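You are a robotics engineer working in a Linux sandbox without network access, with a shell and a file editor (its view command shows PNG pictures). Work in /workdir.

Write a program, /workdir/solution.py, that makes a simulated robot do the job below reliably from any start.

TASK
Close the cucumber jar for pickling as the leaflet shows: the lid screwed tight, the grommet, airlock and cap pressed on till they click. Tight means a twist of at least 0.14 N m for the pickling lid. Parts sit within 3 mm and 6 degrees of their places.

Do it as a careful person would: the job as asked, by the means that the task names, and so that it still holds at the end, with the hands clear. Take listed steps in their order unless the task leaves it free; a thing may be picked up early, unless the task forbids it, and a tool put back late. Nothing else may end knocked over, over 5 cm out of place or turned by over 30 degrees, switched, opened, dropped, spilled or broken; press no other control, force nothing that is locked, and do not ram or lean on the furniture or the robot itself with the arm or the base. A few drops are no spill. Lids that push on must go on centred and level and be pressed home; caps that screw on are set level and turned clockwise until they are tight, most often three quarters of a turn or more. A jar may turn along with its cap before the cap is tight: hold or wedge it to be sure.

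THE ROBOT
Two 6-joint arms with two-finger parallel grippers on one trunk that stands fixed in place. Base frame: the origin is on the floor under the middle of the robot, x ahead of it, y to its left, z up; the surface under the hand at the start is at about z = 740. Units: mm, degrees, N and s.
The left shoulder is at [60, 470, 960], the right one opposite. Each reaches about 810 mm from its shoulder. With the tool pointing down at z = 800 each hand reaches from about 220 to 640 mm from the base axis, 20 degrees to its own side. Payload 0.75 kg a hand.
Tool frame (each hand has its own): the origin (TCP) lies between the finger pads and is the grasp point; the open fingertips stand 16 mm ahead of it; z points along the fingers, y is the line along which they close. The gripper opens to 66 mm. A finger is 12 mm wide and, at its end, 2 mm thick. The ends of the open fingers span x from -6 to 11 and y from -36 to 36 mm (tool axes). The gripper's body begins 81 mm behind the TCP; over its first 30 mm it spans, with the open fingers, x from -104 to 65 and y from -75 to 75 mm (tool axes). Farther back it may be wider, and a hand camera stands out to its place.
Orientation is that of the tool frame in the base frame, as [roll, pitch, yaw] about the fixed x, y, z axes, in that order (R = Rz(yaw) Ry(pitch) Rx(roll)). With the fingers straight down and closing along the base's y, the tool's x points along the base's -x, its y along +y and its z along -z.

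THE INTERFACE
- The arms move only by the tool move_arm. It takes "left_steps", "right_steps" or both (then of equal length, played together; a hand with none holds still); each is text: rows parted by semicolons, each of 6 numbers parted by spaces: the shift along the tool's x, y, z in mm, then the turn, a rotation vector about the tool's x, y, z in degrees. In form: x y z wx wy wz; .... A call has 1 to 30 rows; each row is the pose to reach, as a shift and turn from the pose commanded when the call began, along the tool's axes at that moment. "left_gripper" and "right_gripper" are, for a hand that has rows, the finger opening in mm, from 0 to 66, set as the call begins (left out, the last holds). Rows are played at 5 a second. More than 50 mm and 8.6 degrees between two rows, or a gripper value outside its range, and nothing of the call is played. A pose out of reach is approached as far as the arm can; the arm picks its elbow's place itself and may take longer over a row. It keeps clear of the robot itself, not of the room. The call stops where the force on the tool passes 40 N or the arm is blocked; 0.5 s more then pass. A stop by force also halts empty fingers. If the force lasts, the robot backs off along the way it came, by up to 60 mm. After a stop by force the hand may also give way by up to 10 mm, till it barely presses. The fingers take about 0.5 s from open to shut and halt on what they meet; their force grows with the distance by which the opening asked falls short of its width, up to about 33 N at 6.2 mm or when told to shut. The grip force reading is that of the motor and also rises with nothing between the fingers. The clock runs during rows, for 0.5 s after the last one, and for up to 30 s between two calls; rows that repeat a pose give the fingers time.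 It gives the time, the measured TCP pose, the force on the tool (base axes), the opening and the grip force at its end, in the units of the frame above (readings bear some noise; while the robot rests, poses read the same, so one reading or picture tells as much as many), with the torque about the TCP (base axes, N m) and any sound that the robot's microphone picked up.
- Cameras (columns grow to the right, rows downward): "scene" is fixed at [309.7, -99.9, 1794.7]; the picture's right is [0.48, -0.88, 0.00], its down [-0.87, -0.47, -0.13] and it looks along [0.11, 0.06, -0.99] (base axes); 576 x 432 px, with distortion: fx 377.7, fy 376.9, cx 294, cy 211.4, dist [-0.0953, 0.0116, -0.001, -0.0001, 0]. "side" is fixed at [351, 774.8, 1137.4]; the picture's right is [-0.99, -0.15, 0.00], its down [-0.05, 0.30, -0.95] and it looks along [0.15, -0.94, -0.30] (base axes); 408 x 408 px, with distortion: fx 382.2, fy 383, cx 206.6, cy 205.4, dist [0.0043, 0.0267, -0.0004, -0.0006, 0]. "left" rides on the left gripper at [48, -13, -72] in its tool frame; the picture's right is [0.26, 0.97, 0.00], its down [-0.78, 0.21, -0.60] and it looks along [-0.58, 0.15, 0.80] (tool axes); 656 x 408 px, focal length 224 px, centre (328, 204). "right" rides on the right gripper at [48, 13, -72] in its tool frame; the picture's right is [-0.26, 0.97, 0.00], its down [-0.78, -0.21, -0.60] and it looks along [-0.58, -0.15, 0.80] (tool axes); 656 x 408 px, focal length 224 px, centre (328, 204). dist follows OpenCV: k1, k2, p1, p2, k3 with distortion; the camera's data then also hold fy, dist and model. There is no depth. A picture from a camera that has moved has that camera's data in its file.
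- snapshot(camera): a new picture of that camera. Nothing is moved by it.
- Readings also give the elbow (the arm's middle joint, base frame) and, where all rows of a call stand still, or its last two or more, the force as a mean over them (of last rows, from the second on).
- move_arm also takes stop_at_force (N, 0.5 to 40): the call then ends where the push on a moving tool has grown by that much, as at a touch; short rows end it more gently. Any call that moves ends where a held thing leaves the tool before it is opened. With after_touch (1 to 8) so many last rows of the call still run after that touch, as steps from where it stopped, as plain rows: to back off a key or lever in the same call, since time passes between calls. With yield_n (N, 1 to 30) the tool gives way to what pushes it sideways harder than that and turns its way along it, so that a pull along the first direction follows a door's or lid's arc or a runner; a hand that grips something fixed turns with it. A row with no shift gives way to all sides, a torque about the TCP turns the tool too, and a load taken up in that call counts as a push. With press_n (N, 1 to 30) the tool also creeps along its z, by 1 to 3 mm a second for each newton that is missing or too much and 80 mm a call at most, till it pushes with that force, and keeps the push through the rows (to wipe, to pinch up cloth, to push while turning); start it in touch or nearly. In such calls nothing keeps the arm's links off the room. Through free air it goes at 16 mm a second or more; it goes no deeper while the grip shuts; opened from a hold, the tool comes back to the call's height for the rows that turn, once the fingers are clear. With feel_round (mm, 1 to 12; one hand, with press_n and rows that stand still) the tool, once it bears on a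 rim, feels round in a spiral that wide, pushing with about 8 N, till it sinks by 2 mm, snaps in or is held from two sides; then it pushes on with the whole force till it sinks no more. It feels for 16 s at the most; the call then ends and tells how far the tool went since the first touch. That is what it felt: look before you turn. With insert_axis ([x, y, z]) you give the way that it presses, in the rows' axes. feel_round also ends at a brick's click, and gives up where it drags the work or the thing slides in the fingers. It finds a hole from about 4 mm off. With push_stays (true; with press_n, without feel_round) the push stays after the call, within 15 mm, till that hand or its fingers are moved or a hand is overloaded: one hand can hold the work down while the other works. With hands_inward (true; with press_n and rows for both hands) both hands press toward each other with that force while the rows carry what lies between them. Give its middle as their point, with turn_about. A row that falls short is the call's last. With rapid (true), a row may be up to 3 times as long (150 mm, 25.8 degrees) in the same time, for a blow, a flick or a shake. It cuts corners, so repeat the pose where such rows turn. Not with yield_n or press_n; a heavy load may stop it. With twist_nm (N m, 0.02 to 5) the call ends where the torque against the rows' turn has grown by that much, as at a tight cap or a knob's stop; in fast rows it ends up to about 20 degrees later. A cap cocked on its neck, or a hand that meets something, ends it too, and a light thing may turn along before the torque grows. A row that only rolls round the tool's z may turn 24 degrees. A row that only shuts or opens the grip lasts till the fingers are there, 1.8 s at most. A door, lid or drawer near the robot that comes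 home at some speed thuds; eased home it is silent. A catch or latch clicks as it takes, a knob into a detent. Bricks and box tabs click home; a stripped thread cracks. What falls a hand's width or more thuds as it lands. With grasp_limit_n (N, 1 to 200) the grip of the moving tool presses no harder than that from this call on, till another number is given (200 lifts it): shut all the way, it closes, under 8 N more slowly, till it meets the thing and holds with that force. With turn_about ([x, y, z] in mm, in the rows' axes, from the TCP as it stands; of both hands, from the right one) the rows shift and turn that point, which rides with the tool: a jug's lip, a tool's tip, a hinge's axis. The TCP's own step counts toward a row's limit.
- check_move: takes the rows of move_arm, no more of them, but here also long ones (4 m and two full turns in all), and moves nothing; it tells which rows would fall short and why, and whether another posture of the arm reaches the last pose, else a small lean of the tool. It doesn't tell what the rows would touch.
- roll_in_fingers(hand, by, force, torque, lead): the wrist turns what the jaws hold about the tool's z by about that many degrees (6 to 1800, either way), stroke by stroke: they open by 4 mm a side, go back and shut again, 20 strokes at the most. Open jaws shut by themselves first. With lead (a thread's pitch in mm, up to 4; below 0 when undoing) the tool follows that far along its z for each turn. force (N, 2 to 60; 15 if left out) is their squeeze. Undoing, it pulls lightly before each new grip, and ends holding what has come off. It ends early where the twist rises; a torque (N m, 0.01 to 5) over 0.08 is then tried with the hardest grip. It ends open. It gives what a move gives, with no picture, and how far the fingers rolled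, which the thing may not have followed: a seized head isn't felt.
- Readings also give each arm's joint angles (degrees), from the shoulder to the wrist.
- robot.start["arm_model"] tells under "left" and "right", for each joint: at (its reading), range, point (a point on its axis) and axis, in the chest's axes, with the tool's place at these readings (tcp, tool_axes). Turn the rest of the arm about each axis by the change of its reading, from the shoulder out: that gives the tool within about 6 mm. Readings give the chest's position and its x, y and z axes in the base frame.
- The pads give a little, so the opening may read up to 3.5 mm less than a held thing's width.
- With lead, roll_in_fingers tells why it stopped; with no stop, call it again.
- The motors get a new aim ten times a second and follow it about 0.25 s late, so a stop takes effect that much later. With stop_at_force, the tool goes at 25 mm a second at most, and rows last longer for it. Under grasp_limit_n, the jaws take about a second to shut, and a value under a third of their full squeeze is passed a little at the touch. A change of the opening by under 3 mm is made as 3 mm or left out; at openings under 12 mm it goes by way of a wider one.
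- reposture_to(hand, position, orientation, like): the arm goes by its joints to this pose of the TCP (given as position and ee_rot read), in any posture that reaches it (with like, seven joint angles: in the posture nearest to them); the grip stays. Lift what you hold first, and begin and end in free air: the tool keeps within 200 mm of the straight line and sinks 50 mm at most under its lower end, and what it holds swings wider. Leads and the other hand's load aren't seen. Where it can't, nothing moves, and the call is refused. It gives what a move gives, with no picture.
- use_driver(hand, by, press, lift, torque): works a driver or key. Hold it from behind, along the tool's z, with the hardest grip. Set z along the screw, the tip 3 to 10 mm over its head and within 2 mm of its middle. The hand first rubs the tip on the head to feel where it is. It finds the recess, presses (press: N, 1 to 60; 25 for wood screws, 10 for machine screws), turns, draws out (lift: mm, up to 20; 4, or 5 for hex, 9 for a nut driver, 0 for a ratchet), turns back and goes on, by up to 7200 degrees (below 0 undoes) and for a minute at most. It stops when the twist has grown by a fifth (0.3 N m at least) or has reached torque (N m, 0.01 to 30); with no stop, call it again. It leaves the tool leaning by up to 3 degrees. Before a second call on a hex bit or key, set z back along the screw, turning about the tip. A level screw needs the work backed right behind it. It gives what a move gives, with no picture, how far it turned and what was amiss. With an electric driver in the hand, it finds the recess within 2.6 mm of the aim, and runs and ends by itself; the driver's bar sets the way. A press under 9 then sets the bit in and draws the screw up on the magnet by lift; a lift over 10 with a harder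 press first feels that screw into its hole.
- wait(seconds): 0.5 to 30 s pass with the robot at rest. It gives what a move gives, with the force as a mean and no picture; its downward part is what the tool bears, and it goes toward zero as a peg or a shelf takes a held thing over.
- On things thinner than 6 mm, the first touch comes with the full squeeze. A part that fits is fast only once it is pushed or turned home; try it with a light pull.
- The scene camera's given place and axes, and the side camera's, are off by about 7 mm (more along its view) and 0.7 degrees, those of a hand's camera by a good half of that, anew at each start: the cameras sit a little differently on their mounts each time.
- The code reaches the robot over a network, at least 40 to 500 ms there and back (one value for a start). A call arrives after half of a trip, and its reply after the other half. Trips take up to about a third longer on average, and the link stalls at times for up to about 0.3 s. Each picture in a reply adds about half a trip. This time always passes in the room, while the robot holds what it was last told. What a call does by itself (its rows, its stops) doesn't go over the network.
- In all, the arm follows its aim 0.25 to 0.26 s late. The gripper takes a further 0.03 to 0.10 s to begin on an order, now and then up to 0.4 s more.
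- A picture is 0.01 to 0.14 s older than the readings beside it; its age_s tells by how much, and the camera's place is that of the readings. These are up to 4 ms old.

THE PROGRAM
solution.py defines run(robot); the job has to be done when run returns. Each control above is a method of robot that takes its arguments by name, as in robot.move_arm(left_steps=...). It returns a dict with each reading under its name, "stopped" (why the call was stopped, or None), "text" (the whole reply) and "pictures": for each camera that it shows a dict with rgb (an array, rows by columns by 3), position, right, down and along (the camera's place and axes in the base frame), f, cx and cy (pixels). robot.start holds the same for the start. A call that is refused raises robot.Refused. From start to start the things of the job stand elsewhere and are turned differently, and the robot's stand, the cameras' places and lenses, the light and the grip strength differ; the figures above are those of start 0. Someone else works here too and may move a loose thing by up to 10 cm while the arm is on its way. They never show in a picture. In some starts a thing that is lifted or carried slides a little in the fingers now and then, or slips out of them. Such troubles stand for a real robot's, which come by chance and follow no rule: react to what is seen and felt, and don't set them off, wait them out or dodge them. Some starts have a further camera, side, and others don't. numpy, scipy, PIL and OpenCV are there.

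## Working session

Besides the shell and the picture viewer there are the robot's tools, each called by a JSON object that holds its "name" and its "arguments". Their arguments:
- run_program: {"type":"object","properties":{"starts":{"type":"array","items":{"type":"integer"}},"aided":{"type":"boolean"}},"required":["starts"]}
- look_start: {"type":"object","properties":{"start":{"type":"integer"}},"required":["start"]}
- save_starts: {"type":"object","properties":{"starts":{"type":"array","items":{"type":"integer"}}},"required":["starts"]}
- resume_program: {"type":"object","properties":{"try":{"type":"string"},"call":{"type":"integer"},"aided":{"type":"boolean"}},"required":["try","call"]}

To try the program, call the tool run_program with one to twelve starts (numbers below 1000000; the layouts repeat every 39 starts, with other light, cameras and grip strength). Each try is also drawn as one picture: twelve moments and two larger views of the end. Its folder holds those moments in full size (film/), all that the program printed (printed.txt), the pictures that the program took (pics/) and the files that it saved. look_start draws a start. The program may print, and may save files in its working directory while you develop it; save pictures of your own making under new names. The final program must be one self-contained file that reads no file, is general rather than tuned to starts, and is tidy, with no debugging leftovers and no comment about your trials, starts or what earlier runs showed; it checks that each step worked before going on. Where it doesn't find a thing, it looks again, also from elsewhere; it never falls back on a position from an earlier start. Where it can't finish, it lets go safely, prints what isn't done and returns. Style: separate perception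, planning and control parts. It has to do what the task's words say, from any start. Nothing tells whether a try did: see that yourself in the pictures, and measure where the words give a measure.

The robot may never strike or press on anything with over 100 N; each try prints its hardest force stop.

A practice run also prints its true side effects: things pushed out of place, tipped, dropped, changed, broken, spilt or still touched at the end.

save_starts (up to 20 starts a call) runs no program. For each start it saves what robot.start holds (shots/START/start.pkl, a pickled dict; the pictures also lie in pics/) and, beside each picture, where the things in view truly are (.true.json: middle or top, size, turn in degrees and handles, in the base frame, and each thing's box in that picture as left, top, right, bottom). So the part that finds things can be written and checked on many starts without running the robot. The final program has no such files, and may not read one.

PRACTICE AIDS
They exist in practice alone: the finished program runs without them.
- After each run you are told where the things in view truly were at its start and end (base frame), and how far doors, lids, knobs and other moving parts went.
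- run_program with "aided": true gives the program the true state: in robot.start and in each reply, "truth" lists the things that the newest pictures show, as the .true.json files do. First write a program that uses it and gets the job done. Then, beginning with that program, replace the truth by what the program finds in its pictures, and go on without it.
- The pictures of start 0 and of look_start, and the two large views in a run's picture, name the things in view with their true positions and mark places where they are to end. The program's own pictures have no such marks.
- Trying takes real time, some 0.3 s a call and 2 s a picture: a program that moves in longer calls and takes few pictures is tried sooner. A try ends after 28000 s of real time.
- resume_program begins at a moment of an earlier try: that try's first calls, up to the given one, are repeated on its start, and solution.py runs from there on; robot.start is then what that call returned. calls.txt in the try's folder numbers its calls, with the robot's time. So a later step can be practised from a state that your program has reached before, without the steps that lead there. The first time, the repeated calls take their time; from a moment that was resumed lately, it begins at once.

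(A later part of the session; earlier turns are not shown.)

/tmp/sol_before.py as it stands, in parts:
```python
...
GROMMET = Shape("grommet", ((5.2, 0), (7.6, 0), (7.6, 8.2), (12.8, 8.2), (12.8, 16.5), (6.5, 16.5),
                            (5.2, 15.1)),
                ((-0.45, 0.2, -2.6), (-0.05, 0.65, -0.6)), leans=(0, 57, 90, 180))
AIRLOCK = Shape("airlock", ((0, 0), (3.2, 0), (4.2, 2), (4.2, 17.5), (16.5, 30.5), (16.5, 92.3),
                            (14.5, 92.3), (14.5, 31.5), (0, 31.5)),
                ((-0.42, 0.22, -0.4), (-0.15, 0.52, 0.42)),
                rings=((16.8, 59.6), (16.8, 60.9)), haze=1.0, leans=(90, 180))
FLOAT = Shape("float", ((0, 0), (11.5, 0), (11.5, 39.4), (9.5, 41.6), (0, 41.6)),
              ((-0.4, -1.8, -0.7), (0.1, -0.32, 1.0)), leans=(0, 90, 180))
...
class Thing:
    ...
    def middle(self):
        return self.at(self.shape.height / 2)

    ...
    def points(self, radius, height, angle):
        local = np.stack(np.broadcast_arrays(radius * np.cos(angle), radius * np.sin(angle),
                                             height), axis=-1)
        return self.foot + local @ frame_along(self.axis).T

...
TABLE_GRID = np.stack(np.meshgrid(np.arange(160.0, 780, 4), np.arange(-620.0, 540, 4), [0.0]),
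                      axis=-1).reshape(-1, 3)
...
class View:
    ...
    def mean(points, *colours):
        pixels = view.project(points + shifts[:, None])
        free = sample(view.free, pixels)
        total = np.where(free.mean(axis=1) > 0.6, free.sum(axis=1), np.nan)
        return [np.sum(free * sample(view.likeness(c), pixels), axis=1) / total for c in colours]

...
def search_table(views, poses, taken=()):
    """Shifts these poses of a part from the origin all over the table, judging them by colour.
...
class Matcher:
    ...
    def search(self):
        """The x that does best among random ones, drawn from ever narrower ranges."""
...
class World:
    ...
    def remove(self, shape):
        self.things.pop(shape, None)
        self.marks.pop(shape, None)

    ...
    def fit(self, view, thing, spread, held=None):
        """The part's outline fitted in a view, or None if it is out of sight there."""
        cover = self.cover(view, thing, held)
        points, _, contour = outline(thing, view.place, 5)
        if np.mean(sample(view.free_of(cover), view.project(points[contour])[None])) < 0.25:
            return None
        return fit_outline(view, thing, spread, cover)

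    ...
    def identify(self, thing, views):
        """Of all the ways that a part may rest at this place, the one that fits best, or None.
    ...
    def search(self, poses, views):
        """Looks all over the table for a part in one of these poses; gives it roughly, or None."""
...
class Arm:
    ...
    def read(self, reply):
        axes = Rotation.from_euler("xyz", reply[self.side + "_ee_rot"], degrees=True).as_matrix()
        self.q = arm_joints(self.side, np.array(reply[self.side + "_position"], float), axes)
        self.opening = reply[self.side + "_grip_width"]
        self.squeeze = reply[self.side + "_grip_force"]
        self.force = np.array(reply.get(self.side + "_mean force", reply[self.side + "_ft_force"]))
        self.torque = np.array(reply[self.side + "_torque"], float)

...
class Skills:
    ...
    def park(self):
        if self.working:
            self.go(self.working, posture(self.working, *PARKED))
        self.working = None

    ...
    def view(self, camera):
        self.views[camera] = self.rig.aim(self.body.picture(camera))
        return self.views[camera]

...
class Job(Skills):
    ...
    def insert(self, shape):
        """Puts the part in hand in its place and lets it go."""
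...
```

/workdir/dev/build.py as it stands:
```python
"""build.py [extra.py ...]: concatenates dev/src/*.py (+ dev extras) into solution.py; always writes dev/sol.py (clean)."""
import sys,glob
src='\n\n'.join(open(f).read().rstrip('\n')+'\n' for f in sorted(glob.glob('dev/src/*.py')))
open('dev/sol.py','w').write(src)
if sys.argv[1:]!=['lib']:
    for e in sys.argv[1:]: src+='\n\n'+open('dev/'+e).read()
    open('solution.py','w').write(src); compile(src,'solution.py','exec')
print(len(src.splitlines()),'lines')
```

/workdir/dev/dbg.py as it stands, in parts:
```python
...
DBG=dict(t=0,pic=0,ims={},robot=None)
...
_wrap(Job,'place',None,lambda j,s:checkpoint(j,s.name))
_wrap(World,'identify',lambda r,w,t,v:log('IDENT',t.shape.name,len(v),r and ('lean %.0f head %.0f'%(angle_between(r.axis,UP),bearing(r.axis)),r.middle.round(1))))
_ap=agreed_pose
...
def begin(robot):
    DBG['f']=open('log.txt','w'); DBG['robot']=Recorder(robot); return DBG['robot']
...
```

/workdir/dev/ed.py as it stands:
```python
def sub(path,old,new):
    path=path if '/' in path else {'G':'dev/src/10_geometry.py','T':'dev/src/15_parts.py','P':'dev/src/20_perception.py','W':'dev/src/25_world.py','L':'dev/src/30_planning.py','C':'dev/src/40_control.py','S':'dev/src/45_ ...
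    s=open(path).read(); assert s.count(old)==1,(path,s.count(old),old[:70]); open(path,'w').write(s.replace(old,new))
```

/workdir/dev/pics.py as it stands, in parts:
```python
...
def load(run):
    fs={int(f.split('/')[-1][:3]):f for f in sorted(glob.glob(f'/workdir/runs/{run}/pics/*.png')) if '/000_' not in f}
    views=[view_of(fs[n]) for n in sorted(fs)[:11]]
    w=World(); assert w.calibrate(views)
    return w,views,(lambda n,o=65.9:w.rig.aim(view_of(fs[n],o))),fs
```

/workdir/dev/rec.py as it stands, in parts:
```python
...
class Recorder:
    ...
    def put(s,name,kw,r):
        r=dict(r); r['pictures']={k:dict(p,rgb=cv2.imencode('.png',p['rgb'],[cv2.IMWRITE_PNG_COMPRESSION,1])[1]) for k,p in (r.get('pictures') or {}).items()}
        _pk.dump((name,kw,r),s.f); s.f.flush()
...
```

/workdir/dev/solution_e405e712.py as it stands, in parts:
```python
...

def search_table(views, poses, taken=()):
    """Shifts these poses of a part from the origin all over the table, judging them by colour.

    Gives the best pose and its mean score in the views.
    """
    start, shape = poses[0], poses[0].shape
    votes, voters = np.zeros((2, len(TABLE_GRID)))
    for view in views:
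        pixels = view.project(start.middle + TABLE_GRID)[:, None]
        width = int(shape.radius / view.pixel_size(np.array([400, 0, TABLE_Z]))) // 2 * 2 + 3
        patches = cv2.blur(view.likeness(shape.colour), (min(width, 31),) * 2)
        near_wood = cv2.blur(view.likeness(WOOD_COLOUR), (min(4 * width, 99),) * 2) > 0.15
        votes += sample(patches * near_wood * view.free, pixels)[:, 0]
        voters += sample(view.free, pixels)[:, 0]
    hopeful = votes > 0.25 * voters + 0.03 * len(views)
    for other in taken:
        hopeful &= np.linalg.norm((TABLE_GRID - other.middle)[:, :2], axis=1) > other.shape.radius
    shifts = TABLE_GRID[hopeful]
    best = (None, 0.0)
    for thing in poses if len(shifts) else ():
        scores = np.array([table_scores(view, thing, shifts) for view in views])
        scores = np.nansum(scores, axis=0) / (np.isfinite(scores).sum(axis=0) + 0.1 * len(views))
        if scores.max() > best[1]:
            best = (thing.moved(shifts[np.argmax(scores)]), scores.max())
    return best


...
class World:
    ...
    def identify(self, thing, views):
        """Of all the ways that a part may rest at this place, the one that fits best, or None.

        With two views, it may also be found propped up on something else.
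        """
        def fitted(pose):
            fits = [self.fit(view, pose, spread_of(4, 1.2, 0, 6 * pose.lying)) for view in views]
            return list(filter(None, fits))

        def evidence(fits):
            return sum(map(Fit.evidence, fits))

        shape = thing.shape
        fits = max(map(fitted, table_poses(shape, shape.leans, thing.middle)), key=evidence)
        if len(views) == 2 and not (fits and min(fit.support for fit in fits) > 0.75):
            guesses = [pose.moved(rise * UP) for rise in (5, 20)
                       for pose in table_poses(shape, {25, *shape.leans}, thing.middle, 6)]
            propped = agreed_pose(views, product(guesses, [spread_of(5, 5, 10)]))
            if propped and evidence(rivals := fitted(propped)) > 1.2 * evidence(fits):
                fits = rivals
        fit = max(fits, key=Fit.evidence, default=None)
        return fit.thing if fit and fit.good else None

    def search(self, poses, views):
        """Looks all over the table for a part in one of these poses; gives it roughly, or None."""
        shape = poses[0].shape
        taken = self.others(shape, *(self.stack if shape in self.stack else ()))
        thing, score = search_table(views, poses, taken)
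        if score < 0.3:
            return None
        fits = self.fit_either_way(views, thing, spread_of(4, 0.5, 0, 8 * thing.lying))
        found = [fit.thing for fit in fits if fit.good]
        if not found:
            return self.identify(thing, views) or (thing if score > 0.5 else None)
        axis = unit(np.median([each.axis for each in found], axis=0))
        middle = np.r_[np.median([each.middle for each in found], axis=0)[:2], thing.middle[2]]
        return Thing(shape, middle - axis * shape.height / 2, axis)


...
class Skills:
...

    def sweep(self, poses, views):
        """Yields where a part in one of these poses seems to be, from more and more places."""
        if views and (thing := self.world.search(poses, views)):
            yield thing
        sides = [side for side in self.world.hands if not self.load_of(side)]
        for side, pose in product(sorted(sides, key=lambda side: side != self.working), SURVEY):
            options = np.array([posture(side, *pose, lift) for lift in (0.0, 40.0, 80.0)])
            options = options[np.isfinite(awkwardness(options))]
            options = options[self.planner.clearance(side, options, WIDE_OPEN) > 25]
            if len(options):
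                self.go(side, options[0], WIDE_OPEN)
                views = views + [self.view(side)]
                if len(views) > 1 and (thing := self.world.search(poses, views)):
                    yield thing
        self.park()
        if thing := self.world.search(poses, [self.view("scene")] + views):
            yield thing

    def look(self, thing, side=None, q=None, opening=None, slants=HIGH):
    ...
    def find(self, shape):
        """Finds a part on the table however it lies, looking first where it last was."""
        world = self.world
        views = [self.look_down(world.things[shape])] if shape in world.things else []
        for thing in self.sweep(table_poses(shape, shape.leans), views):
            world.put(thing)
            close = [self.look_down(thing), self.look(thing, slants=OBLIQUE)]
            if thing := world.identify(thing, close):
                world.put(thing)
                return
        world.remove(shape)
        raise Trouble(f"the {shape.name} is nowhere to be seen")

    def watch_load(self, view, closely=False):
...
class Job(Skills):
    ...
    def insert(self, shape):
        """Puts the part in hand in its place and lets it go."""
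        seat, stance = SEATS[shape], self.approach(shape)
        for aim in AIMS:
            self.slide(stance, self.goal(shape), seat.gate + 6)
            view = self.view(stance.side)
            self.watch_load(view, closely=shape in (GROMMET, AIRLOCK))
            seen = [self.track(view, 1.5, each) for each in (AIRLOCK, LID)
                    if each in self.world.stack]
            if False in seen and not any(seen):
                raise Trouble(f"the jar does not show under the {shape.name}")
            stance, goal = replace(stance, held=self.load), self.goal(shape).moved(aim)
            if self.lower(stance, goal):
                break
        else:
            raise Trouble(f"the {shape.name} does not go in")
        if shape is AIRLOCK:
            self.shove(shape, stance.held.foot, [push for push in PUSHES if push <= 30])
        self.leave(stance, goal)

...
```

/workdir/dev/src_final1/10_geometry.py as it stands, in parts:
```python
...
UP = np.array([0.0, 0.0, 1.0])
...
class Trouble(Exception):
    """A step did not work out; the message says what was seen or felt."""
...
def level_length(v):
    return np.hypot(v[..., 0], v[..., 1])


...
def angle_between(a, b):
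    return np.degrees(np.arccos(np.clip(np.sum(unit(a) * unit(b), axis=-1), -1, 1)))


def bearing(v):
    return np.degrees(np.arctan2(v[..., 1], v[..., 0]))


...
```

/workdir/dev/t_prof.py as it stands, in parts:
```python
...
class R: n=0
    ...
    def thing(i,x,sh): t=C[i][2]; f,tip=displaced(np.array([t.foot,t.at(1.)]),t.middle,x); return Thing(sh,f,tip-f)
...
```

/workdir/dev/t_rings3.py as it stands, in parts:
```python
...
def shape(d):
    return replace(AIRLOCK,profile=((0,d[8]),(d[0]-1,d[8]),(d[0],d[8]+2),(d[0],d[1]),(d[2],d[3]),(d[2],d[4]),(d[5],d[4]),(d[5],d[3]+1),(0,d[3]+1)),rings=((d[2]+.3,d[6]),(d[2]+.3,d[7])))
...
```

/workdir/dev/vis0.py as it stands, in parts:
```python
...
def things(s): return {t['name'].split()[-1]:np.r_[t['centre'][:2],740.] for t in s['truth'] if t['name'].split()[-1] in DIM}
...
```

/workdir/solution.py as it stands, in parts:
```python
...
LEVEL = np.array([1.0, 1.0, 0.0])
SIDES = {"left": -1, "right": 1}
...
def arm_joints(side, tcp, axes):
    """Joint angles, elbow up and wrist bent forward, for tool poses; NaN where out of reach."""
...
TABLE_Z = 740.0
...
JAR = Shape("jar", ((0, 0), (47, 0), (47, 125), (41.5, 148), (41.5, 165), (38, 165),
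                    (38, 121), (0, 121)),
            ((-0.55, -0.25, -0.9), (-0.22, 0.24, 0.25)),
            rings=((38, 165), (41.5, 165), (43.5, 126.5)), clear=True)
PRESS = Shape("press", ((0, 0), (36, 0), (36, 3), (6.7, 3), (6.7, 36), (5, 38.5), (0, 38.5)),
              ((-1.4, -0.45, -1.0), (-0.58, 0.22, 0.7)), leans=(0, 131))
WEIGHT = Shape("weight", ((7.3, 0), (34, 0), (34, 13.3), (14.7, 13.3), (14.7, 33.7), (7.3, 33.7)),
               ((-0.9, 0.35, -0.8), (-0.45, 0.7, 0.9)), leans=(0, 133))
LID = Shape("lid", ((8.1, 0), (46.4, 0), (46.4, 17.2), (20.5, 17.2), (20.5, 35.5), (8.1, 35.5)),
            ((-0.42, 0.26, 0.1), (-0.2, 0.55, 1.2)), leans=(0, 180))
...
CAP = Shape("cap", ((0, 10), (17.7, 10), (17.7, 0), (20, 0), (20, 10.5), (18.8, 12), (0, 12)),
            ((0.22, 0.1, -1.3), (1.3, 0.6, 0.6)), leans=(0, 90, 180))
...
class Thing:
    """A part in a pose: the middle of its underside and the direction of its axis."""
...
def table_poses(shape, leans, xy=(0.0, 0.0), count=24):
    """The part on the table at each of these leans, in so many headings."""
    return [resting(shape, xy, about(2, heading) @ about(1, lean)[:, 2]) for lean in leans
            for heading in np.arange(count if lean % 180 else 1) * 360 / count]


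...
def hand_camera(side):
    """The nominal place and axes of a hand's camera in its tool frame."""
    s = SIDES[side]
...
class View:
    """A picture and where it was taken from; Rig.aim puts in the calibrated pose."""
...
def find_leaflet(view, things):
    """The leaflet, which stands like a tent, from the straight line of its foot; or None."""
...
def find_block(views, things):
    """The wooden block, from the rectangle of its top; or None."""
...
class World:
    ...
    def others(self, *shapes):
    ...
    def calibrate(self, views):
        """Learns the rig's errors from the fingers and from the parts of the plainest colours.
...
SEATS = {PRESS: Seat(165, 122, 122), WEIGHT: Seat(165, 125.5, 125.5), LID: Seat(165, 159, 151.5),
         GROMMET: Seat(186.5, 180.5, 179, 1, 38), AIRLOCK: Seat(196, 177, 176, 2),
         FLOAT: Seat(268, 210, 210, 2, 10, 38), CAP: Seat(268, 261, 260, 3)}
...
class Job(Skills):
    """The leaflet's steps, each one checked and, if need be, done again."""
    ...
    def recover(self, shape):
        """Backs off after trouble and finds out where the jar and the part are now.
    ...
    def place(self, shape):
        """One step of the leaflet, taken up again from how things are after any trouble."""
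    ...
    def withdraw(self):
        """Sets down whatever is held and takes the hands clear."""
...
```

```bash
cd /workdir && sed -n '/CHECKPOINT float/,/CHECKPOINT cap/p' runs/051_start101/log.txt | cut -c1-150 | tail -52; for r in 036_start47:205 038_start61:201 038_start64:136 039_start61:210; do f=runs/${r%:*}/log.txt; n=${r#*:}; echo == $r; sed -n "$((n-6)),$((n+14))p" $f | grep -v ' mv ' | cut -c1-140; done
```

```text
253 405.0 CHECKPOINT float call 253
253 405.0 PICK float right tilt 6 head 60 cost 1.0 [ 259.4 -205.6  760.8]
254 410.9   mv r 19 p [ 259.2 -202.4  843.7] F [1.1 0.7 1.5] tz 0.01 g 31.5 0.0  
255 410.9     fit p255 float 0.98/1.00/1.00 d [0.5 0.5 1. ] 0.0 deg foot [ 259.9 -205.2  741. ] 
255 410.9     fit p255 float 0.98/1.00/1.00 d [0.2 0.2 0.3] 0.0 deg foot [ 259.6 -205.2  740.3] 
256 413.1   mv r 3 p [ 256.7 -204.5  794.9] F [ 1.3 -0.6  1.9] tz 0.02 g 31.5 0.1  
257 413.1     fit p257 float 0.84/1.00/1.00 d [ 0.3 -0.1 -0.5] 0.0 deg foot [ 259.9 -205.3  739.9] 
258 414.9   mv r 2 p [ 258.  -202.1  788.1] F [0.5 0.6 1.1] tz -0.01 g 31.5 0.0  
258 414.9     off [-0.1  0.1  0.7]
259 417.0   mv r 4 p [ 256.9 -202.1  786.1] F [ 0.3 -0.1  1.5] tz -0.04 g 22.2 9.4  
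259 417.0 HELD [-0.6 -0.  -1.3] [-0.11  0.   -0.99]
260 418.5   mv r 4 p [ 257.8 -202.2  842.3] F [ 0.2 -1.5 -3. ] tz 0.03 g 22.2 9.6  
261 418.5     fit p261 float 0.95/0.65/1.00 d [0.8 1.5 0.3] 0.9 deg foot [ 260.2 -203.2  796.6] 
261 418.5 INSERT
262 422.4   mv r 12 p [ 295.5  -21.4 1074.6] F [-2.8 -5.9 -3.5] tz 0.03 g 22.2 9.4  
263 422.4     fit p263 float 0.96/0.66/1.00 d [0.7 1.7 0.1] 0.9 deg foot [ 298.2  -22.  1028.9] 
263 422.4     fit p263 lid 0.96/0.60/1.00 d [ 1.  -0.2 -0.5] 0.0 deg foot [297.9 -23.4 892.2] 
264 424.4   mv r 2 p [ 294.1  -20.2 1074.6] F [-0.8 -3.1 -2.3] tz 0.03 g 22.2 10.1  
265 425.5   mv r 2 p [ 294.6  -19.5 1059.8] F [3.3 7.4 3.2] tz -0.05 g 22.2 9.1  
266 425.5     fit p266 float 0.94/0.66/1.00 d [0.7 1.6 0.2] 0.9 deg foot [ 297.1  -20.4 1014.1] 
266 425.5     fit p266 airlock 0.94/0.89/0.85 d [-1.1 -0.7  0.4] 0.0 deg foot [296.8 -24.  917.4] 
266 425.5     fit p266 lid 0.93/0.60/1.00 d [ 1.2  0.6 -0.4] 0.0 deg foot [298.  -23.4 891.8] 
267 427.5   mv r 2 p [ 296.1  -20.3 1059.8] F [2.  5.7 1.6] tz 0.01 g 22.2 9.9  
267 427.5     off [ 0.   0.6 25.9]
268 428.6   mv r 2 p [ 295.8  -21.  1056.8] F [3.3 7.3 2.3] tz 0.03 g 22.2 9.1  
268 428.6     off [-0.3 -0.2 22.9]
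269 429.7   mv r 2 p [ 296.2  -20.8 1053. ] F [4.3 6.4 1.8] tz 0.01 g 22.2 9.7  
269 429.7     off [ 0.1 -0.1 19.1]
270 430.8   mv r 2 p [ 296.1  -20.8 1050.7] F [2.5 7.  2.2] tz 0.05 g 22.2 9.6  
270 430.8     off [-0.1 -0.1 16.8]
271 431.9   mv r 2 p [ 296.4  -20.2 1046.9] F [3.  4.8 2.9] tz 0.04 g 22.2 9.5  
271 431.9     off [ 0.2  0.5 13. ]
272 433.2   mv r 3 p [ 296.3  -21.  1040.6] F [3.3 5.6 1.6] tz 0.03 g 22.2 9.4  
272 433.2     off [-0.  -0.6  6.7]
273 434.3   mv r 2 p [ 296.4  -20.6 1037. ] F [2.9 4.8 1.3] tz 0.05 g 22.2 9.4  
273 434.3     off [ 0.1 -0.2  3.1]
274 435.4   mv r 2 p [ 296.6  -20.7 1033.9] F [2.6 6.1 2.6] tz 0.05 g 22.2 9.0  
274 435.4     off [ 0.3 -0.3 -0. ]
275 435.4     fit p275 float 0.98/0.65/1.00 d [0.9 1.6 0.1] 1.1 deg foot [299.2 -22.  988.2] 
275 435.4 LOWERED True
275 435.4 LEAVE
275 435.4 CENTRE
276 437.4   mv r 2 p [ 296.6  -20.9 1033.9] F [2.2 4.9 1.4] tz 0.06 g 31.4 0.1  
277 438.7   mv r 3 p [ 296.1  -21.2 1085.6] F [-3.6 -5.9 -3.6] tz -0.03 g 31.4 0.1  
277 438.7 INSPECT
278 440.0   mv r 3 p [ 302.   -10.2 1090.1] F [-0.8 -0.2  0.8] tz -0.06 g 50.4 0.0  
279 440.0     fit p279 lid 0.96/0.44/1.00 d [-0.3 -0.1  0.2] 0.0 deg foot [297.7 -23.5 892. ] 
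279 440.0     fit p279 float 0.46/1.00/1.00 d [ 1.8  3.5 -1.6] 0.0 deg foot [299.5 -20.1 948.4] BAD
279 440.0     fit p279 float 0.69/0.82/1.00 d [ 0.8  1.6 -0.4] 0.0 deg foot [298.5 -21.9 949.6] 
279 440.0 CHECKPOINT cap call 279
== 036_start47:205
133 177.3     fit p133 lid 0.84/0.91/1.00 d [-0.1  0.1 -0.4] 0.0 deg foot [329.8  -0.  739. ] 
134 179.0     off [-0.  -0.2 -0.1]
135 180.6 HELD [-0.3  0.  -0.5] [ 0.1   0.   -0.99]
137 181.9     fit p137 lid 0.85/0.68/0.90 d [ 0.4  0.1 -0.1] 1.0 deg foot [331.4  -1.1 790.1] 
137 181.9     fit p137 lid 0.85/0.68/0.90 d [ 0.4  0.1 -0.1] 1.0 deg foot [331.4  -1.1 790.1] 
137 181.9     fit p137 lid 0.85/0.68/0.90 d [ 0.4  0.1 -0.1] 1.0 deg foot [331.4  -1.1 790.1] 
137 181.9 INSERT
139 185.9     fit p139 lid 0.78/0.69/1.00 d [ 0.2 -0.1 -0. ] 0.6 deg foot [ 436.6 -277.3  928.5] 
139 185.9     fit p139 lid 0.79/0.69/1.00 d [ 0.2 -0.1 -0. ] 0.6 deg foot [ 436.6 -277.3  928.5] 
139 185.9     fit p139 lid 0.79/0.68/1.00 d [ 0.2 -0.1 -0. ] 0.7 deg foot [ 436.6 -277.3  928.5] 
139 185.9     fit p139 weight 0.80/1.00/0.67 d [-0.1  0.2 -0.6] 0.0 deg foot [ 360.1 -202.4  864.9] 
142 189.9     fit p142 lid 0.82/0.69/1.00 d [ 0.3 -0.1  0. ] 0.5 deg foot [ 360.7 -203.1  910.7] 
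142 189.9     fit p142 lid 0.83/0.69/1.00 d [ 0.3 -0.1  0. ] 0.5 deg foot [ 360.7 -203.1  910.7] 
142 189.9     fit p142 lid 0.82/0.69/1.00 d [ 0.3 -0.1  0. ] 0.5 deg foot [ 360.7 -203.1  910.7] 
== 038_start61:201
122 191.9     off [-0.1  0.2 12.7]
123 193.2     off [-0.9 -0.2  5.4]
124 194.2     off [-0.2 -0.   1.7]
125 195.3     off [ 0.  -0.2  0.6]
127 196.5     fit p127 weight 0.80/0.64/0.89 d [-0.1 -0.3 -0.2] 0.9 deg foot [ 362.9 -205.6  866. ] 
127 196.5     fit p127 weight 0.84/0.66/0.89 d [-0.1 -0.2 -0.3] 1.3 deg foot [ 363.  -205.6  866. ] 
127 196.5     fit p127 weight 0.82/0.65/0.89 d [-0.1 -0.2 -0.2] 1.2 deg foot [ 362.9 -205.6  866. ] 
127 196.5 LOWERED True
127 196.5 LEAVE
127 196.5 CENTRE
131 201.6     fit p131 weight 0.91/1.00/1.00 d [ 0.5 -0.5 -0.3] 0.0 deg foot [ 363.6 -205.8  865.2] 
131 201.6     fit p131 jar 0.77/0.98/1.00 d [0.3 0.3 0.1] 0.0 deg foot [ 363.1 -204.7  739.1] 
131 201.6 STRAY 1.2 [ 0.4 -1.1]
131 201.6 CHECKPOINT lid call 131
== 038_start64:136
 82 109.8 HELD [ 0.1 -0.  -1.1] [-0.41  0.   -0.91]
 84 111.2     fit p84 weight 0.90/0.65/1.00 d [ 0.  -0.3 -0.1] 0.8 deg foot [390.5  18.5 790.2] 
 84 111.2 INSERT
 86 113.8     fit p86 weight 0.94/0.65/1.00 d [-0.  -0.3 -0.1] 0.7 deg foot [443.9  27.2 999.5] 
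 86 113.8     fit p86 press 0.90/0.81/1.00 d [ 0.3 -0.9  0.1] 0.0 deg foot [522.   49.6 862.4] 
 89 117.1     fit p89 weight 0.95/0.65/0.96 d [ 0.1 -0.3 -0.3] 0.7 deg foot [522.5  48.  916.4] 
 90 118.6     off [ 0.8  0.  44.1]
 91 119.6     off [ 0.2  0.4 41.1]
 92 120.6     off [ 0.6  1.5 34. ]
 93 121.7     off [ 2.   0.3 25.6]
 94 122.9     off [-1.  -0.1 13.6]
== 039_start61:210
133 216.8     fit p133 weight 0.82/0.68/1.00 d [ 0.2  0.2 -0.1] 1.3 deg foot [ 363.7 -127.4  922.7] 
133 216.8     fit p133 press 0.81/0.91/0.94 d [-0.1 -0.6  0.3] 0.0 deg foot [ 363.8 -205.3  861.4] 
136 220.7     fit p136 weight 0.87/0.68/1.00 d [ 0.2  0.1 -0.1] 1.0 deg foot [ 362.  -204.3  912.4] 
136 220.7     fit p136 weight 0.86/0.68/1.00 d [ 0.2  0.1 -0.1] 1.2 deg foot [ 362.1 -204.3  912.4] 
136 220.7     fit p136 weight 0.87/0.68/1.00 d [ 0.2  0.1 -0. ] 1.0 deg foot [ 362.  -204.3  912.4] 
137 222.7     off [-0.2 -0.3 42.8]
138 223.7     off [-0.7  0.1 39.6]
139 224.8     off [-0.5  0.3 35.2]
140 226.1     off [-0.3  0.2 25.3]
141 227.4     off [-0.  -0.4 13.3]
142 228.7     off [ 0.7 -0.   5.3]
143 229.7     off [-0.5 -0.3  1.5]
```

```bash
cd /workdir && cat > dev/t_float2.py <<'E'
"""Regress the float's true offset on the shift that the last in-hand fit showed."""
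import sys,glob,pickle,re,numpy as np
R=[]
vec=lambda s:np.array(s.split('[')[1].split(']')[0].split(),float)
for run in sorted(sum((glob.glob(f'/workdir/runs/{p}*') for p in sys.argv[1:]),[])):
    try: f=open(run+'/rec.pkl','rb')
    except Exception: continue
    T={};H=[]
    while True:
        try: n,kw,r=pickle.load(f)
        except Exception: break
        for t in r.get('truth') or []: T[t['name']]=t
        H.append((T.get('airlock float'),T.get('airlock')))
    log=open(run+'/log.txt').read().splitlines()
    a=[i for i,l in enumerate(log) if 'CHECKPOINT float' in l]; b=[i for i,l in enumerate(log) if 'CHECKPOINT cap' in l]
    if not (a and b): continue
    part=log[a[0]:b[0]]; lv=max(i for i,l in enumerate(part) if 'LEAVE' in l)
    op=next(int(l.split()[0]) for l in part[lv:] if ' mv ' in l and float(re.search(r' g ([\d.]+)',l).group(1))>25)
    off=vec([l.split('off')[1] for l in part if ' off ' in l and int(l.split()[0])<op][-1])[:2]
    d=lambda n:(np.array(H[n][0]['centre'])-H[n][1]['centre'])[:2]
    fits=[l for l in part[:lv] if ' float ' in l and 'fit' in l]
    last=fits[-1].split()[0]; still=[l for l in fits if l.split()[0]==last][0]
    slid=any('SLID' in l and l.split()[0]==last for l in part)
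    sup=float(re.search(r'float ([\d.]+)/',still).group(1))
    R.append(np.r_[off,vec(still.split(' d ')[1])[:2]*(not slid),d(op-1),d(len(H)-1),sup,slid])
R=np.array(R); aim,fit,held,end=R[:,0:2],R[:,2:4],R[:,4:6],R[:,6:8]
rms=lambda v:np.sqrt(np.mean(np.sum(v**2,1))-1/3).round(2)
print(len(R),'support',np.percentile(R[:,8],[0,10,50]),'slid',R[:,9].sum())
for name,y in (('held',held),('end',end)):
    print(name,'rms',rms(y),'minus aim',rms(y-aim),'minus aim+fit',rms(y-aim-fit),'slope',(np.sum((y-aim)*fit)/np.sum(fit**2)).round(2),'mean',(y-aim-fit).mean(0).round(2))
print('end-held',rms(end-held),'| share >=2.8:',np.mean(np.hypot(*end.T)>2.7).round(3),'->',np.mean(np.hypot(*(end-fit).T)>2.7).round(3), 'max',np.hypot(*end.T).max().round(1),np.hypot(*(end-fit).T).max().round(1))
E
python3 dev/t_float2.py 029 03 04 05; for r in 036_start47:205 038_start61:201 038_start64:136 039_start61:210; do f=runs/${r%:*}/log.txt; echo == $r; grep -E "IDENT|TROUBLE|FIND|SWEEP" $f | cut -c1-130|head -12; done
```

```text
85 support [0.66 0.8  0.93] slid 1.0
held rms 1.16 minus aim 1.07 minus aim+fit 0.94 slope 0.73 mean [-0.38 -0.16]
end rms 1.29 minus aim 1.24 minus aim+fit 1.1 slope 0.81 mean [-0.18 -0.33]
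end-held 0.93 | share >=2.8: 0.035 -> 0.024 max 3.2 3.7
== 036_start47:205
 17  17.4 FIND_JAR
 19  34.5 SWEEP
102 133.8 TROUBLE the lid is not where it was
104 136.9 FIND
106 138.5 SWEEP
110 142.4 IDENT lid 2 ('lean 0 head 0', array([527.6, 143.1, 755.4]))
195 277.7 TROUBLE the arm did not get there: stopped in row 8 (right hand): the held thing left the tool; the commanded pose is no
197 280.2 TROUBLE the grommet has slipped out of the fingers
197 280.2 FIND
199 282.6 SWEEP
205 290.5 IDENT grommet 2 None
211 309.6 IDENT grommet 2 ('lean 57 head -76', array([ 366.4, -499.6,  749.8]))
== 038_start61:201
 17  19.0 FIND_JAR
195 311.2 TROUBLE the arm did not get there: stopped in row 6 (right hand): the held thing left the tool; the commanded pose is no
197 313.9 TROUBLE the grommet has slipped out of the fingers
197 313.9 FIND
199 320.4 SWEEP
201 327.6 IDENT grommet 2 None
203 339.1 IDENT grommet 3 None
209 350.5 IDENT grommet 2 ('lean 57 head -21', array([ 481.7, -276.8,  748.3]))
== 038_start64:136
 17  16.8 FIND_JAR
128 160.0 TROUBLE the lid is not where it was
130 163.1 FIND
132 164.6 SWEEP
136 168.8 IDENT lid 2 None
142 182.0 IDENT lid 2 ('lean 0 head 0', array([622.2, 339.7, 759.5]))
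269 362.3 TROUBLE the arm did not get there: stopped in row 8 (right hand): the held thing left the tool; the commanded pose is no
271 364.8 TROUBLE the grommet has slipped out of the fingers
271 364.8 FIND
273 367.1 SWEEP
277 371.5 IDENT grommet 2 ('lean 90 head 126', array([515.9, -33.6, 753.6]))
282 391.7 TROUBLE the fingers do not get round the grommet
== 039_start61:210
 17  18.6 FIND_JAR
 97 153.2 TROUBLE the arm did not get there: stopped in row 4 (left hand): the held thing left the tool; the commanded pose is now
 99 155.9 TROUBLE the weight has slipped out of the fingers
 99 155.9 FIND
101 157.6 SWEEP
101 157.6 IDENT weight 1 ('lean 0 head 0', array([355.4, 344.1, 756.3]))
105 164.2 IDENT weight 2 ('lean 0 head 0', array([355.3, 343.9, 756.4]))
206 336.4 TROUBLE the grommet is not between the fingers
208 339.8 FIND
210 341.4 SWEEP
210 341.4 IDENT grommet 1 None
214 350.8 IDENT grommet 2 None
```

```bash
cd /workdir && python3 - <<'E'
import sys; sys.path.insert(0,'dev')
from ed import sub
sub('P','''def search_table(views, poses, taken=()):
    """Shifts these poses of a part from the origin all over the table, judging them by colour.

    Gives the best pose and its mean score in the views.
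    """''','''def search_table(views, poses, taken=(), doubted=()):
    """Shifts these poses of a part from the origin all over the table, judging them by colour.

    Gives the best pose and its mean score in the views. It leaves out where the things in taken
    are, and any place near two of the doubted points.
    """''')
sub('P','''    for other in taken:
        hopeful &= np.linalg.norm((TABLE_GRID - other.middle)[:, :2], axis=1) > other.shape.radius
''','''    hopeful &= sum(level_length(TABLE_GRID - point) < 50 for point in doubted) < 2
    for other in taken:
        hopeful &= level_length(TABLE_GRID - other.middle) > other.shape.radius
''')
sub('W','''"""Of all the ways that a part may rest at this place, the one that fits best, or None.''','''"""The best fit of all the ways that a part may rest at this place, or None.''')
sub('W','''        return fit.thing if fit and fit.good else None

    def search(self, poses, views):''','''        return fit if fit and fit.good else None

    def search(self, poses, views, doubted=()):''')
sub('W','search_table(views, poses, taken)','search_table(views, poses, taken, doubted)')
sub('W','''            return self.identify(thing, views) or (thing if score > 0.5 else None)
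''','''            fit = self.identify(thing, views)
            return fit.thing if fit else thing if score > 0.5 else None
''')
sub('S','''    def sweep(self, poses, views):
        """Yields where a part in one of these poses seems to be, from more and more places."""
        if views and (thing := self.world.search(poses, views)):
            yield thing
''','''    def look_round(self, views):
        """Yields these views, and then more and more of them from all over the table."""
        if views:
            yield views
''')
sub('S','''                if len(views) > 1 and (thing := self.world.search(poses, views)):
                    yield thing
        self.park()
        if thing := self.world.search(poses, [self.view("scene")] + views):
            yield thing
''','''                if len(views) > 1:
                    yield views
        self.park()
        yield [self.view("scene")] + views

    def sweep(self, poses, first_views):
        """Yields where a part in one of these poses seems to be, no place more than twice."""
        offered = []
        for views in self.look_round(first_views):
            if thing := self.world.search(poses, views, offered):
                offered.append(thing.middle)
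                yield thing
''')
sub('S','''        """Finds a part on the table however it lies, looking first where it last was."""
        world = self.world
''','''        """Finds a part on the table however it lies, looking first where it last was.

        A poor likeness counts only if the whole table shows no better one.
        """
        world, fits = self.world, []
''')
sub('S','''            if thing := world.identify(thing, close):
                world.put(thing)
                return
        world.remove(shape)
        raise Trouble(f"the {shape.name} is nowhere to be seen")
''','''            if fit := world.identify(thing, close):
                fits.append(fit)
                if fit.support > 0.7:
                    break
        if not fits:
            world.remove(shape)
            raise Trouble(f"the {shape.name} is nowhere to be seen")
        world.put(max(fits, key=lambda fit: fit.support).thing)
''')
sub('J','closely=shape in (GROMMET, AIRLOCK))','closely=shape in (GROMMET, AIRLOCK, FLOAT))')
sub('dev/dbg.py',"""r and ('lean %.0f head %.0f'%(angle_between(r.axis,UP),bearing(r.axis)),r.middle.round(1))))""","""t.middle.round(),r and ('sup %.2f lean %.0f head %.0f'%(r.support,angle_between(r.thing.axis,UP),bearing(r.thing.axis)),r.thing.middle.round(1))))""")
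E
grep -n "identify\|def level_length" -A0 dev/src/*.py; grep -n -A3 "def level_length" dev/src/10_geometry.py; cat dev/x89.py; cat dev/rec.py; sed -n 205,226p runs/054_start211/calls.txt
```

```text
dev/src/10_geometry.py:40:def level_length(v):
--
dev/src/25_world.py:187:    def identify(self, thing, views):
--
dev/src/25_world.py:220:            fit = self.identify(thing, views)
--
dev/src/45_skills.py:266:            if fit := world.identify(thing, close):
40:def level_length(v):
41-    return np.hypot(v[..., 0], v[..., 1])
42-
43-
def run(robot):
    r=begin(robot); job,_=restore('048_start89/ck_grommet'); r.n=0
    for a in job.body.arms.values(): a.read(robot.start); a.restart()
    job.working='right'; w=job.world; g=GRIPS[GROMMET][0]
    job.hold=Stance('right',g,held_pose(GROMMET,g,36),125.,3.); w.remove(GROMMET)
    try:
        job.recover(GROMMET); job.place(GROMMET); print('done')
    except Exception: log('CRASH',_tb.format_exc())
import pickle as _pk, sys as _sys
np.set_printoptions(precision=2, suppress=True, linewidth=170)
class Recorder:
    """Writes every call and reply to rec.pkl (a stream of pickles)."""
    def __init__(s, robot):
        s._r=robot; s.start=robot.start; s.Refused=robot.Refused; s.f=open('rec.pkl','wb'); s.n=0; s.last=robot.start; s.put('start',{},robot.start)
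    def put(s,name,kw,r):
        r=dict(r); r['pictures']={k:dict(p,rgb=cv2.imencode('.png',p['rgb'],[cv2.IMWRITE_PNG_COMPRESSION,1])[1]) for k,p in (r.get('pictures') or {}).items()}
        _pk.dump((name,kw,r),s.f); s.f.flush()
    def __getattr__(s,name):
        def call(**kw):
            r=getattr(s._r,name)(**kw); s.n+=1; s.put(name,kw,r); s.last=r; return r
        return call
205 318.8 s move_arm
206 320.3 s move_arm
207 321.7 s move_arm
208 323.3 s move_arm
209 324.5 s move_arm
210 325.8 s move_arm
211 326.8 s move_arm
212 327.3 s snapshot
213 344.3 s move_arm
214 344.7 s snapshot
215 346.5 s move_arm
216 346.9 s snapshot
217 348.4 s move_arm
218 350.0 s move_arm
219 351.8 s move_arm
220 353.1 s move_arm
221 354.5 s move_arm
222 357.5 s move_arm
223 357.9 s snapshot
224 362.0 s move_arm
225 362.4 s snapshot
226 363.6 s move_arm
```

```bash
cd /workdir && cat > dev/x211.py <<'E'
def run(robot):
    import glob,json
    from PIL import Image
    def view_of(f):
        j=json.load(open(f[:-4]+'.json')); j['rgb']=np.array(Image.open(f).convert('RGB')); cam=f[:-4].split('_')[-1]; v=View(cam,j)
        if cam in SIDES:
            p,a=hand_camera(cam); axes=v.given_axes@a.T; v.q=arm_joints(cam,v.given_place-axes@p,axes); v.opening=65.9
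        return v
    r=begin(robot); job=Job(r); w=job.world
    fs=[f for f in sorted(glob.glob('/workdir/runs/054_start211/pics/*.png')) if '/000_' not in f]
    views=[view_of(f) for f in fs[:11]]; w.calibrate(views); job.views={v.camera:v for v in views}; DBG['on']=1
    for s in (JAR,AIRLOCK,GROMMET): w.put(w.search(table_poses(s,s.leans[:1]),views))
    w.obstacles=list(filter(None,(find_leaflet(job.views['scene'],w.others()),find_block(views,w.others()))))
    for s in (PRESS,WEIGHT,LID,GROMMET):
        w.put(Thing(s,w.things[JAR].foot*LEVEL+(TABLE_Z+SEATS[s].home)*UP)); w.stack.append(s)
    job.working='right'; job.body.clicks=1
    try:
        job.recover(AIRLOCK)
        for s in (AIRLOCK,FLOAT,CAP): job.place(s); print(s.name,'done')
        job.withdraw()
    except Exception: log('CRASH',_tb.format_exc()); raise
E
python3 dev/build.py rec.py dbg.py x211.py
```

```text
2522 lines
```

{"name": "resume_program", "arguments": {"try": "054_start211", "call": 221, "aided": true}}

```text
start 211: the program ran to its end; ended at 571 s after 127 calls; force stops 0; side effects: none; picture: runs/055_start211/film.png
truly, at the start (base frame, mm): cucumber jar middle [238.0, -20.0, 822.0], turned 137.0 degrees; pickle press middle [307.0, -182.0, 759.0], turned 17.0 degrees; pickling weight middle [377.0, 169.0, 757.0], turned 86.0 degrees; airlock float middle [513.0, -253.0, 761.0], turned -60.0 degrees; pickling lid middle [494.0, -98.0, 758.0], turned -114.0 degrees; grommet middle [203.0, -198.0, 748.0], turned 81.0 degrees; airlock middle [340.0, -434.0, 757.0], turned -130.0 degrees; airlock cap middle [366.0, -334.0, 746.0], turned 67.0 degrees; airlock block middle [400.0, -250.0, 754.0], turned -90.0 degrees; pickling leaflet middle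 [696.0, -96.0, 873.0], turned -89.0 degrees
truly, at the end (base frame, mm): cucumber jar middle [238.0, -20.0, 823.0], turned 137.0 degrees; pickle press middle [239.0, -20.0, 881.0], turned 42.0 degrees; pickling weight middle [240.0, -20.0, 883.0], turned 58.0 degrees; airlock float middle [238.0, -20.0, 971.0], turned -15.0 degrees; pickling lid middle [238.0, -20.0, 909.0], turned -174.0 degrees; grommet middle [238.0, -20.0, 928.0], turned -45.0 degrees; airlock middle [238.0, -20.0, 962.0], turned -145.0 degrees; airlock cap middle [238.0, -20.0, 1007.0], turned 91.0 degrees; pinwheel middle [330.0, 806.0, 755.0], turned -100.0 degrees
airlock done
float done
cap done
```

```bash
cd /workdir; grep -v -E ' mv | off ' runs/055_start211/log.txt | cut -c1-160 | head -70
```

```text
  0   0.0 BACK_OFF
  3 374.7 FIND
  5 377.5 SWEEP
  5 377.5 IDENT airlock 1 [ 768. -564.  756.] ('sup 0.56 lean 90 head -66', array([ 766.4, -558.4,  756. ]))
  9 384.1 AGREED None
  9 384.1 IDENT airlock 2 [ 766. -558.  756.] ('sup 0.60 lean 90 head 84', array([ 775.4, -564.5,  756.3]))
 15 408.4 IDENT airlock 2 [ 285. -504.  756.] ('sup 0.88 lean 90 head -51', array([ 285.6, -504.3,  755.4]))
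 15 408.4 CHECKPOINT airlock call 15
 15 408.4 PICK airlock right tilt 42 head 0 cost 3.4 [ 285.6 -504.3  755.4]
 17 429.4     fit p17 airlock 0.93/1.00/0.99 d [-0.   0.4  0.3] 0.5 deg foot [ 256.3 -468.1  755.7] 
 17 429.4     fit p17 airlock 0.79/1.00/0.97 d [ 5.1 -7.7  0.7] 0.9 deg foot [ 332.1 -562.8  757.2] 
 17 429.4     fit p17 airlock 0.95/1.00/0.99 d [-1.  -0.   0.2] 0.2 deg foot [ 255.3 -468.1  755.9] 
 19 431.7     fit p19 airlock 0.94/1.00/0.99 d [-0.1  0.1  0.3] 0.0 deg foot [ 255.3 -468.   756.2] 
 21 435.0 HELD [ 1.3  0.  -0.6] [-0.67 -0.   -0.74]
 23 436.2     fit p23 airlock 0.92/0.87/0.99 d [0.7 0.3 0.3] 0.8 deg foot [ 256.3 -466.8  813. ] 
 23 436.2 INSERT
 25 441.7     fit p25 airlock 0.95/0.87/0.95 d [-1.1 -0.1  0.1] 0.9 deg foot [ 305.2 -105.1  986.2] 
 25 441.7     fit p25 lid 0.87/0.82/0.99 d [-0.6 -2.  -1.1] 0.0 deg foot [233.2 -19.2 890.4] 
 28 445.5     fit p28 airlock 0.93/0.87/1.00 d [-0.9  0.5 -0.1] 0.6 deg foot [234.3 -19.3 941.3] 
 28 445.5 SLID [-0.1  0.9  0.3] 0.6 deg
 28 445.5     fit p28 lid 0.91/0.32/1.00 d [ 0.3 -0.9  0.8] 0.0 deg foot [233.4 -20.1 891.2] 
 41 459.2     fit p41 airlock 0.85/0.87/0.98 d [-0.3 -0.4  0. ] 0.5 deg foot [233.9 -18.9 916.5] 
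 41 459.2     fit p41 airlock 0.85/0.87/0.98 d [-0.4 -1.4  0.1] 1.1 deg foot [233.8 -19.8 916.6] 
 41 459.2     fit p41 airlock 0.87/0.88/1.00 d [-0.6 -1.8 -0.6] 2.3 deg foot [233.6 -20.2 915.9] 
 41 459.2 LOWERED True
 46 467.2 LEAVE
 48 469.6 INSPECT
 50 471.1     fit p50 airlock 0.90/0.67/0.92 d [ 0.  -0.4 -0.3] 0.3 deg foot [233.4 -20.5 916.7] 
 50 471.1 CHECKPOINT float call 50
 50 471.1 PICK float right tilt 6 head 25 cost 0.8 [ 510.5 -251.3  760.8]
 52 475.4     fit p52 float 1.00/1.00/1.00 d [-0.9 -0.2  0.3] 0.0 deg foot [ 509.5 -251.5  740.3] 
 52 475.4     fit p52 float 1.00/1.00/1.00 d [-0.3 -0.   0.2] 0.0 deg foot [ 509.8 -251.2  740.2] 
 54 477.4     fit p54 float 0.98/1.00/1.00 d [0.2 0.1 0.1] 0.0 deg foot [ 510.  -251.1  740.3] 
 56 481.3 HELD [0.4 0.  0.5] [-0.11  0.   -0.99]
 58 482.8     fit p58 float 1.00/0.70/1.00 d [1.1 0.6 0.1] 0.8 deg foot [ 511.6 -251.3  793.5] 
 58 482.8 INSERT
 60 486.9     fit p60 float 0.95/0.70/1.00 d [0.5 1.3 0.5] 1.0 deg foot [ 235.8  -17.3 1026.8] 
 60 486.9     fit p60 lid 0.90/0.62/1.00 d [-0.2  0.8 -0.1] 0.0 deg foot [233.2 -19.3 891.1] 
 63 489.9     fit p63 float 0.98/0.70/1.00 d [0.5 1.2 0.4] 0.9 deg foot [ 234.2  -18.9 1013.7] 
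 63 489.9 SLID [-1.4 -0.  -0.3] 0.9 deg
 63 489.9     fit p63 airlock 0.92/0.89/0.97 d [ 0.2  0.1 -0.3] 0.0 deg foot [233.3 -19.2 916.7] 
 63 489.9     fit p63 lid 0.86/0.62/0.99 d [-0.1  0.1 -0.3] 0.0 deg foot [233.2 -19.2 890.8] 
 77 504.4     fit p77 float 0.97/0.70/1.00 d [-0.   0.1  0. ] 0.1 deg foot [233.4 -19.1 989. ] 
 77 504.4 LOWERED True
 77 504.4 LEAVE
 77 504.4 CENTRE
 79 507.5 INSPECT
 81 508.8     fit p81 lid 1.00/0.43/1.00 d [ 0.  -0.   0.2] 0.0 deg foot [233.3 -19.2 891. ] 
 81 508.8     fit p81 float 0.90/1.00/1.00 d [ 0.2  0.3 -0.8] 0.0 deg foot [233.5 -18.9 949.2] 
 81 508.8 CHECKPOINT cap call 81
 81 508.8 PICK cap right tilt 0 head 45 cost 1.0 [ 363.  -333.4  746. ]
 83 513.7     fit p83 cap 0.96/1.00/1.00 d [-0.4 -0.1 -0.1] 0.0 deg foot [ 362.6 -333.5  739.9] 
 83 513.7     fit p83 cap 0.96/1.00/1.00 d [-0.2  0.  -0.1] 0.0 deg foot [ 362.8 -333.5  739.9] 
 85 515.8     fit p85 cap 0.95/1.00/1.00 d [-0.1 -0.2  0.6] 0.0 deg foot [ 362.7 -333.7  740.6] 
 87 520.1 HELD [-0.5  0.  -0.9] [-0.02 -0.   -1.  ]
 89 521.5     fit p89 cap 0.94/0.73/1.00 d [-0.   0.1 -0.2] 0.6 deg foot [ 362.2 -333.5  797.8] 
 89 521.5 INSERT
 91 525.5     fit p91 cap 0.95/0.73/1.00 d [-0.1  0.  -0.1] 0.6 deg foot [ 262.8  -17.9 1059.1] 
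 91 525.5     fit p91 lid 0.90/0.57/0.85 d [ 0.4 -0.1 -0.1] 0.0 deg foot [233.7 -19.3 890.9] 
 94 528.5     fit p94 cap 0.94/0.73/1.00 d [-0.1  0.  -0.1] 0.5 deg foot [ 234.6  -20.  1011.6] 
 94 528.5     fit p94 airlock 0.93/0.40/0.67 d [ 0.   0.1 -0.2] 0.0 deg foot [233.7 -19.2 916.5] 
 94 528.5     fit p94 lid 0.97/0.59/0.97 d [-0.2  0.  -0. ] 0.0 deg foot [233.5 -19.1 890.9] 
102 536.8     fit p102 cap 0.89/0.72/1.00 d [-0.2 -0.1 -0.1] 0.2 deg foot [ 233.1  -19.6 1001.4] 
102 536.8 LOWERED True
102 536.8 LEAVE
104 539.9 INSPECT
106 541.0     fit p106 lid 0.96/0.58/0.96 d [-0.4 -0.1 -0.2] 0.0 deg foot [233.1 -19.2 890.7] 
106 541.0     fit p106 cap 0.99/1.00/1.00 d [-0.1 -0.3  0.4] 0.8 deg foot [ 233.   -19.6 1001.4] 
106 541.0 PRESS_HOME
122 562.8 INSPECT
```

```bash
cd /workdir && python3 dev/build.py && md5sum solution.py && awk 'length>100' solution.py | wc -l && (python3 -m pyflakes solution.py 2>&1 | head -5); grep -nE "open\(|pickle|truth|DBG|start [0-9]|run [0-9]" solution.py | head; diff dev/solution_e405e712.py solution.py; python3 dev/mock.py 3 2>&1 | tail -5
```

```text
2402 lines
67eeb152957e8ead7ed0a90ba9355f80  solution.py
0
python3.13: No module named pyflakes
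475c475
< def search_table(views, poses, taken=()):
---
> def search_table(views, poses, taken=(), doubted=()):
478c478,479
<     Gives the best pose and its mean score in the views.
---
>     Gives the best pose and its mean score in the views. It leaves out where the things in taken
>     are, and any place near two of the doubted points.
489a491
>     hopeful &= sum(level_length(TABLE_GRID - point) < 50 for point in doubted) < 2
491c493
<         hopeful &= np.linalg.norm((TABLE_GRID - other.middle)[:, :2], axis=1) > other.shape.radius
---
>         hopeful &= level_length(TABLE_GRID - other.middle) > other.shape.radius
1004c1006
<         """Of all the ways that a part may rest at this place, the one that fits best, or None.
---
>         """The best fit of all the ways that a part may rest at this place, or None.
1024c1026
<         return fit.thing if fit and fit.good else None
---
>         return fit if fit and fit.good else None
1026c1028
<     def search(self, poses, views):
---
>     def search(self, poses, views, doubted=()):
1030c1032
<         thing, score = search_table(views, poses, taken)
---
>         thing, score = search_table(views, poses, taken, doubted)
1036c1038,1039
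<             return self.identify(thing, views) or (thing if score > 0.5 else None)
---
>             fit = self.identify(thing, views)
>             return fit.thing if fit else thing if score > 0.5 else None
1775,1778c1778,1781
<     def sweep(self, poses, views):
<         """Yields where a part in one of these poses seems to be, from more and more places."""
<         if views and (thing := self.world.search(poses, views)):
<             yield thing
---
>     def look_round(self, views):
>         """Yields these views, and then more and more of them from all over the table."""
>         if views:
>             yield views
1787,1788c1790,1791
<                 if len(views) > 1 and (thing := self.world.search(poses, views)):
<                     yield thing
---
>                 if len(views) > 1:
>                     yield views
1790,1791c1793,1801
<         if thing := self.world.search(poses, [self.view("scene")] + views):
<             yield thing
---
>         yield [self.view("scene")] + views
> 
>     def sweep(self, poses, first_views):
>         """Yields where a part in one of these poses seems to be, no place more than twice."""
>         offered = []
>         for views in self.look_round(first_views):
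>             if thing := self.world.search(poses, views, offered):
>                 offered.append(thing.middle)
>                 yield thing
1863,1864c1873,1877
<         """Finds a part on the table however it lies, looking first where it last was."""
<         world = self.world
---
>         """Finds a part on the table however it lies, looking first where it last was.
> 
>         A poor likeness counts only if the whole table shows no better one.
>         """
>         world, fits = self.world, []
1869,1873c1882,1889
<             if thing := world.identify(thing, close):
<                 world.put(thing)
<                 return
<         world.remove(shape)
<         raise Trouble(f"the {shape.name} is nowhere to be seen")
---
>             if fit := world.identify(thing, close):
>                 fits.append(fit)
>                 if fit.support > 0.7:
>                     break
>         if not fits:
>             world.remove(shape)
>             raise Trouble(f"the {shape.name} is nowhere to be seen")
>         world.put(max(fits, key=lambda fit: fit.support).thing)
2103c2119
<             self.watch_load(view, closely=shape in (GROMMET, AIRLOCK))
---
>             self.watch_load(view, closely=shape in (GROMMET, AIRLOCK, FLOAT))
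grommet: in place
airlock: in place
float: in place
cap: in place
3 ok sim 417 calls 230 pics 67 cpu 20 on 7 clicks 3 turn 440 [(182, 'lid', np.float32(0.34)), (195, 'lid', np.float32(0.19)), (213, 'lid', np.float32(0.34)), (227, 'lid', np.float32(0.26))]
```

```bash
cd /workdir && md5sum solution.py && cmp solution.py dev/sol.py && echo clean && ls runs | tail -3
```

```text
67eeb152957e8ead7ed0a90ba9355f80  solution.py
clean
054_start214
054_start215
055_start211
```

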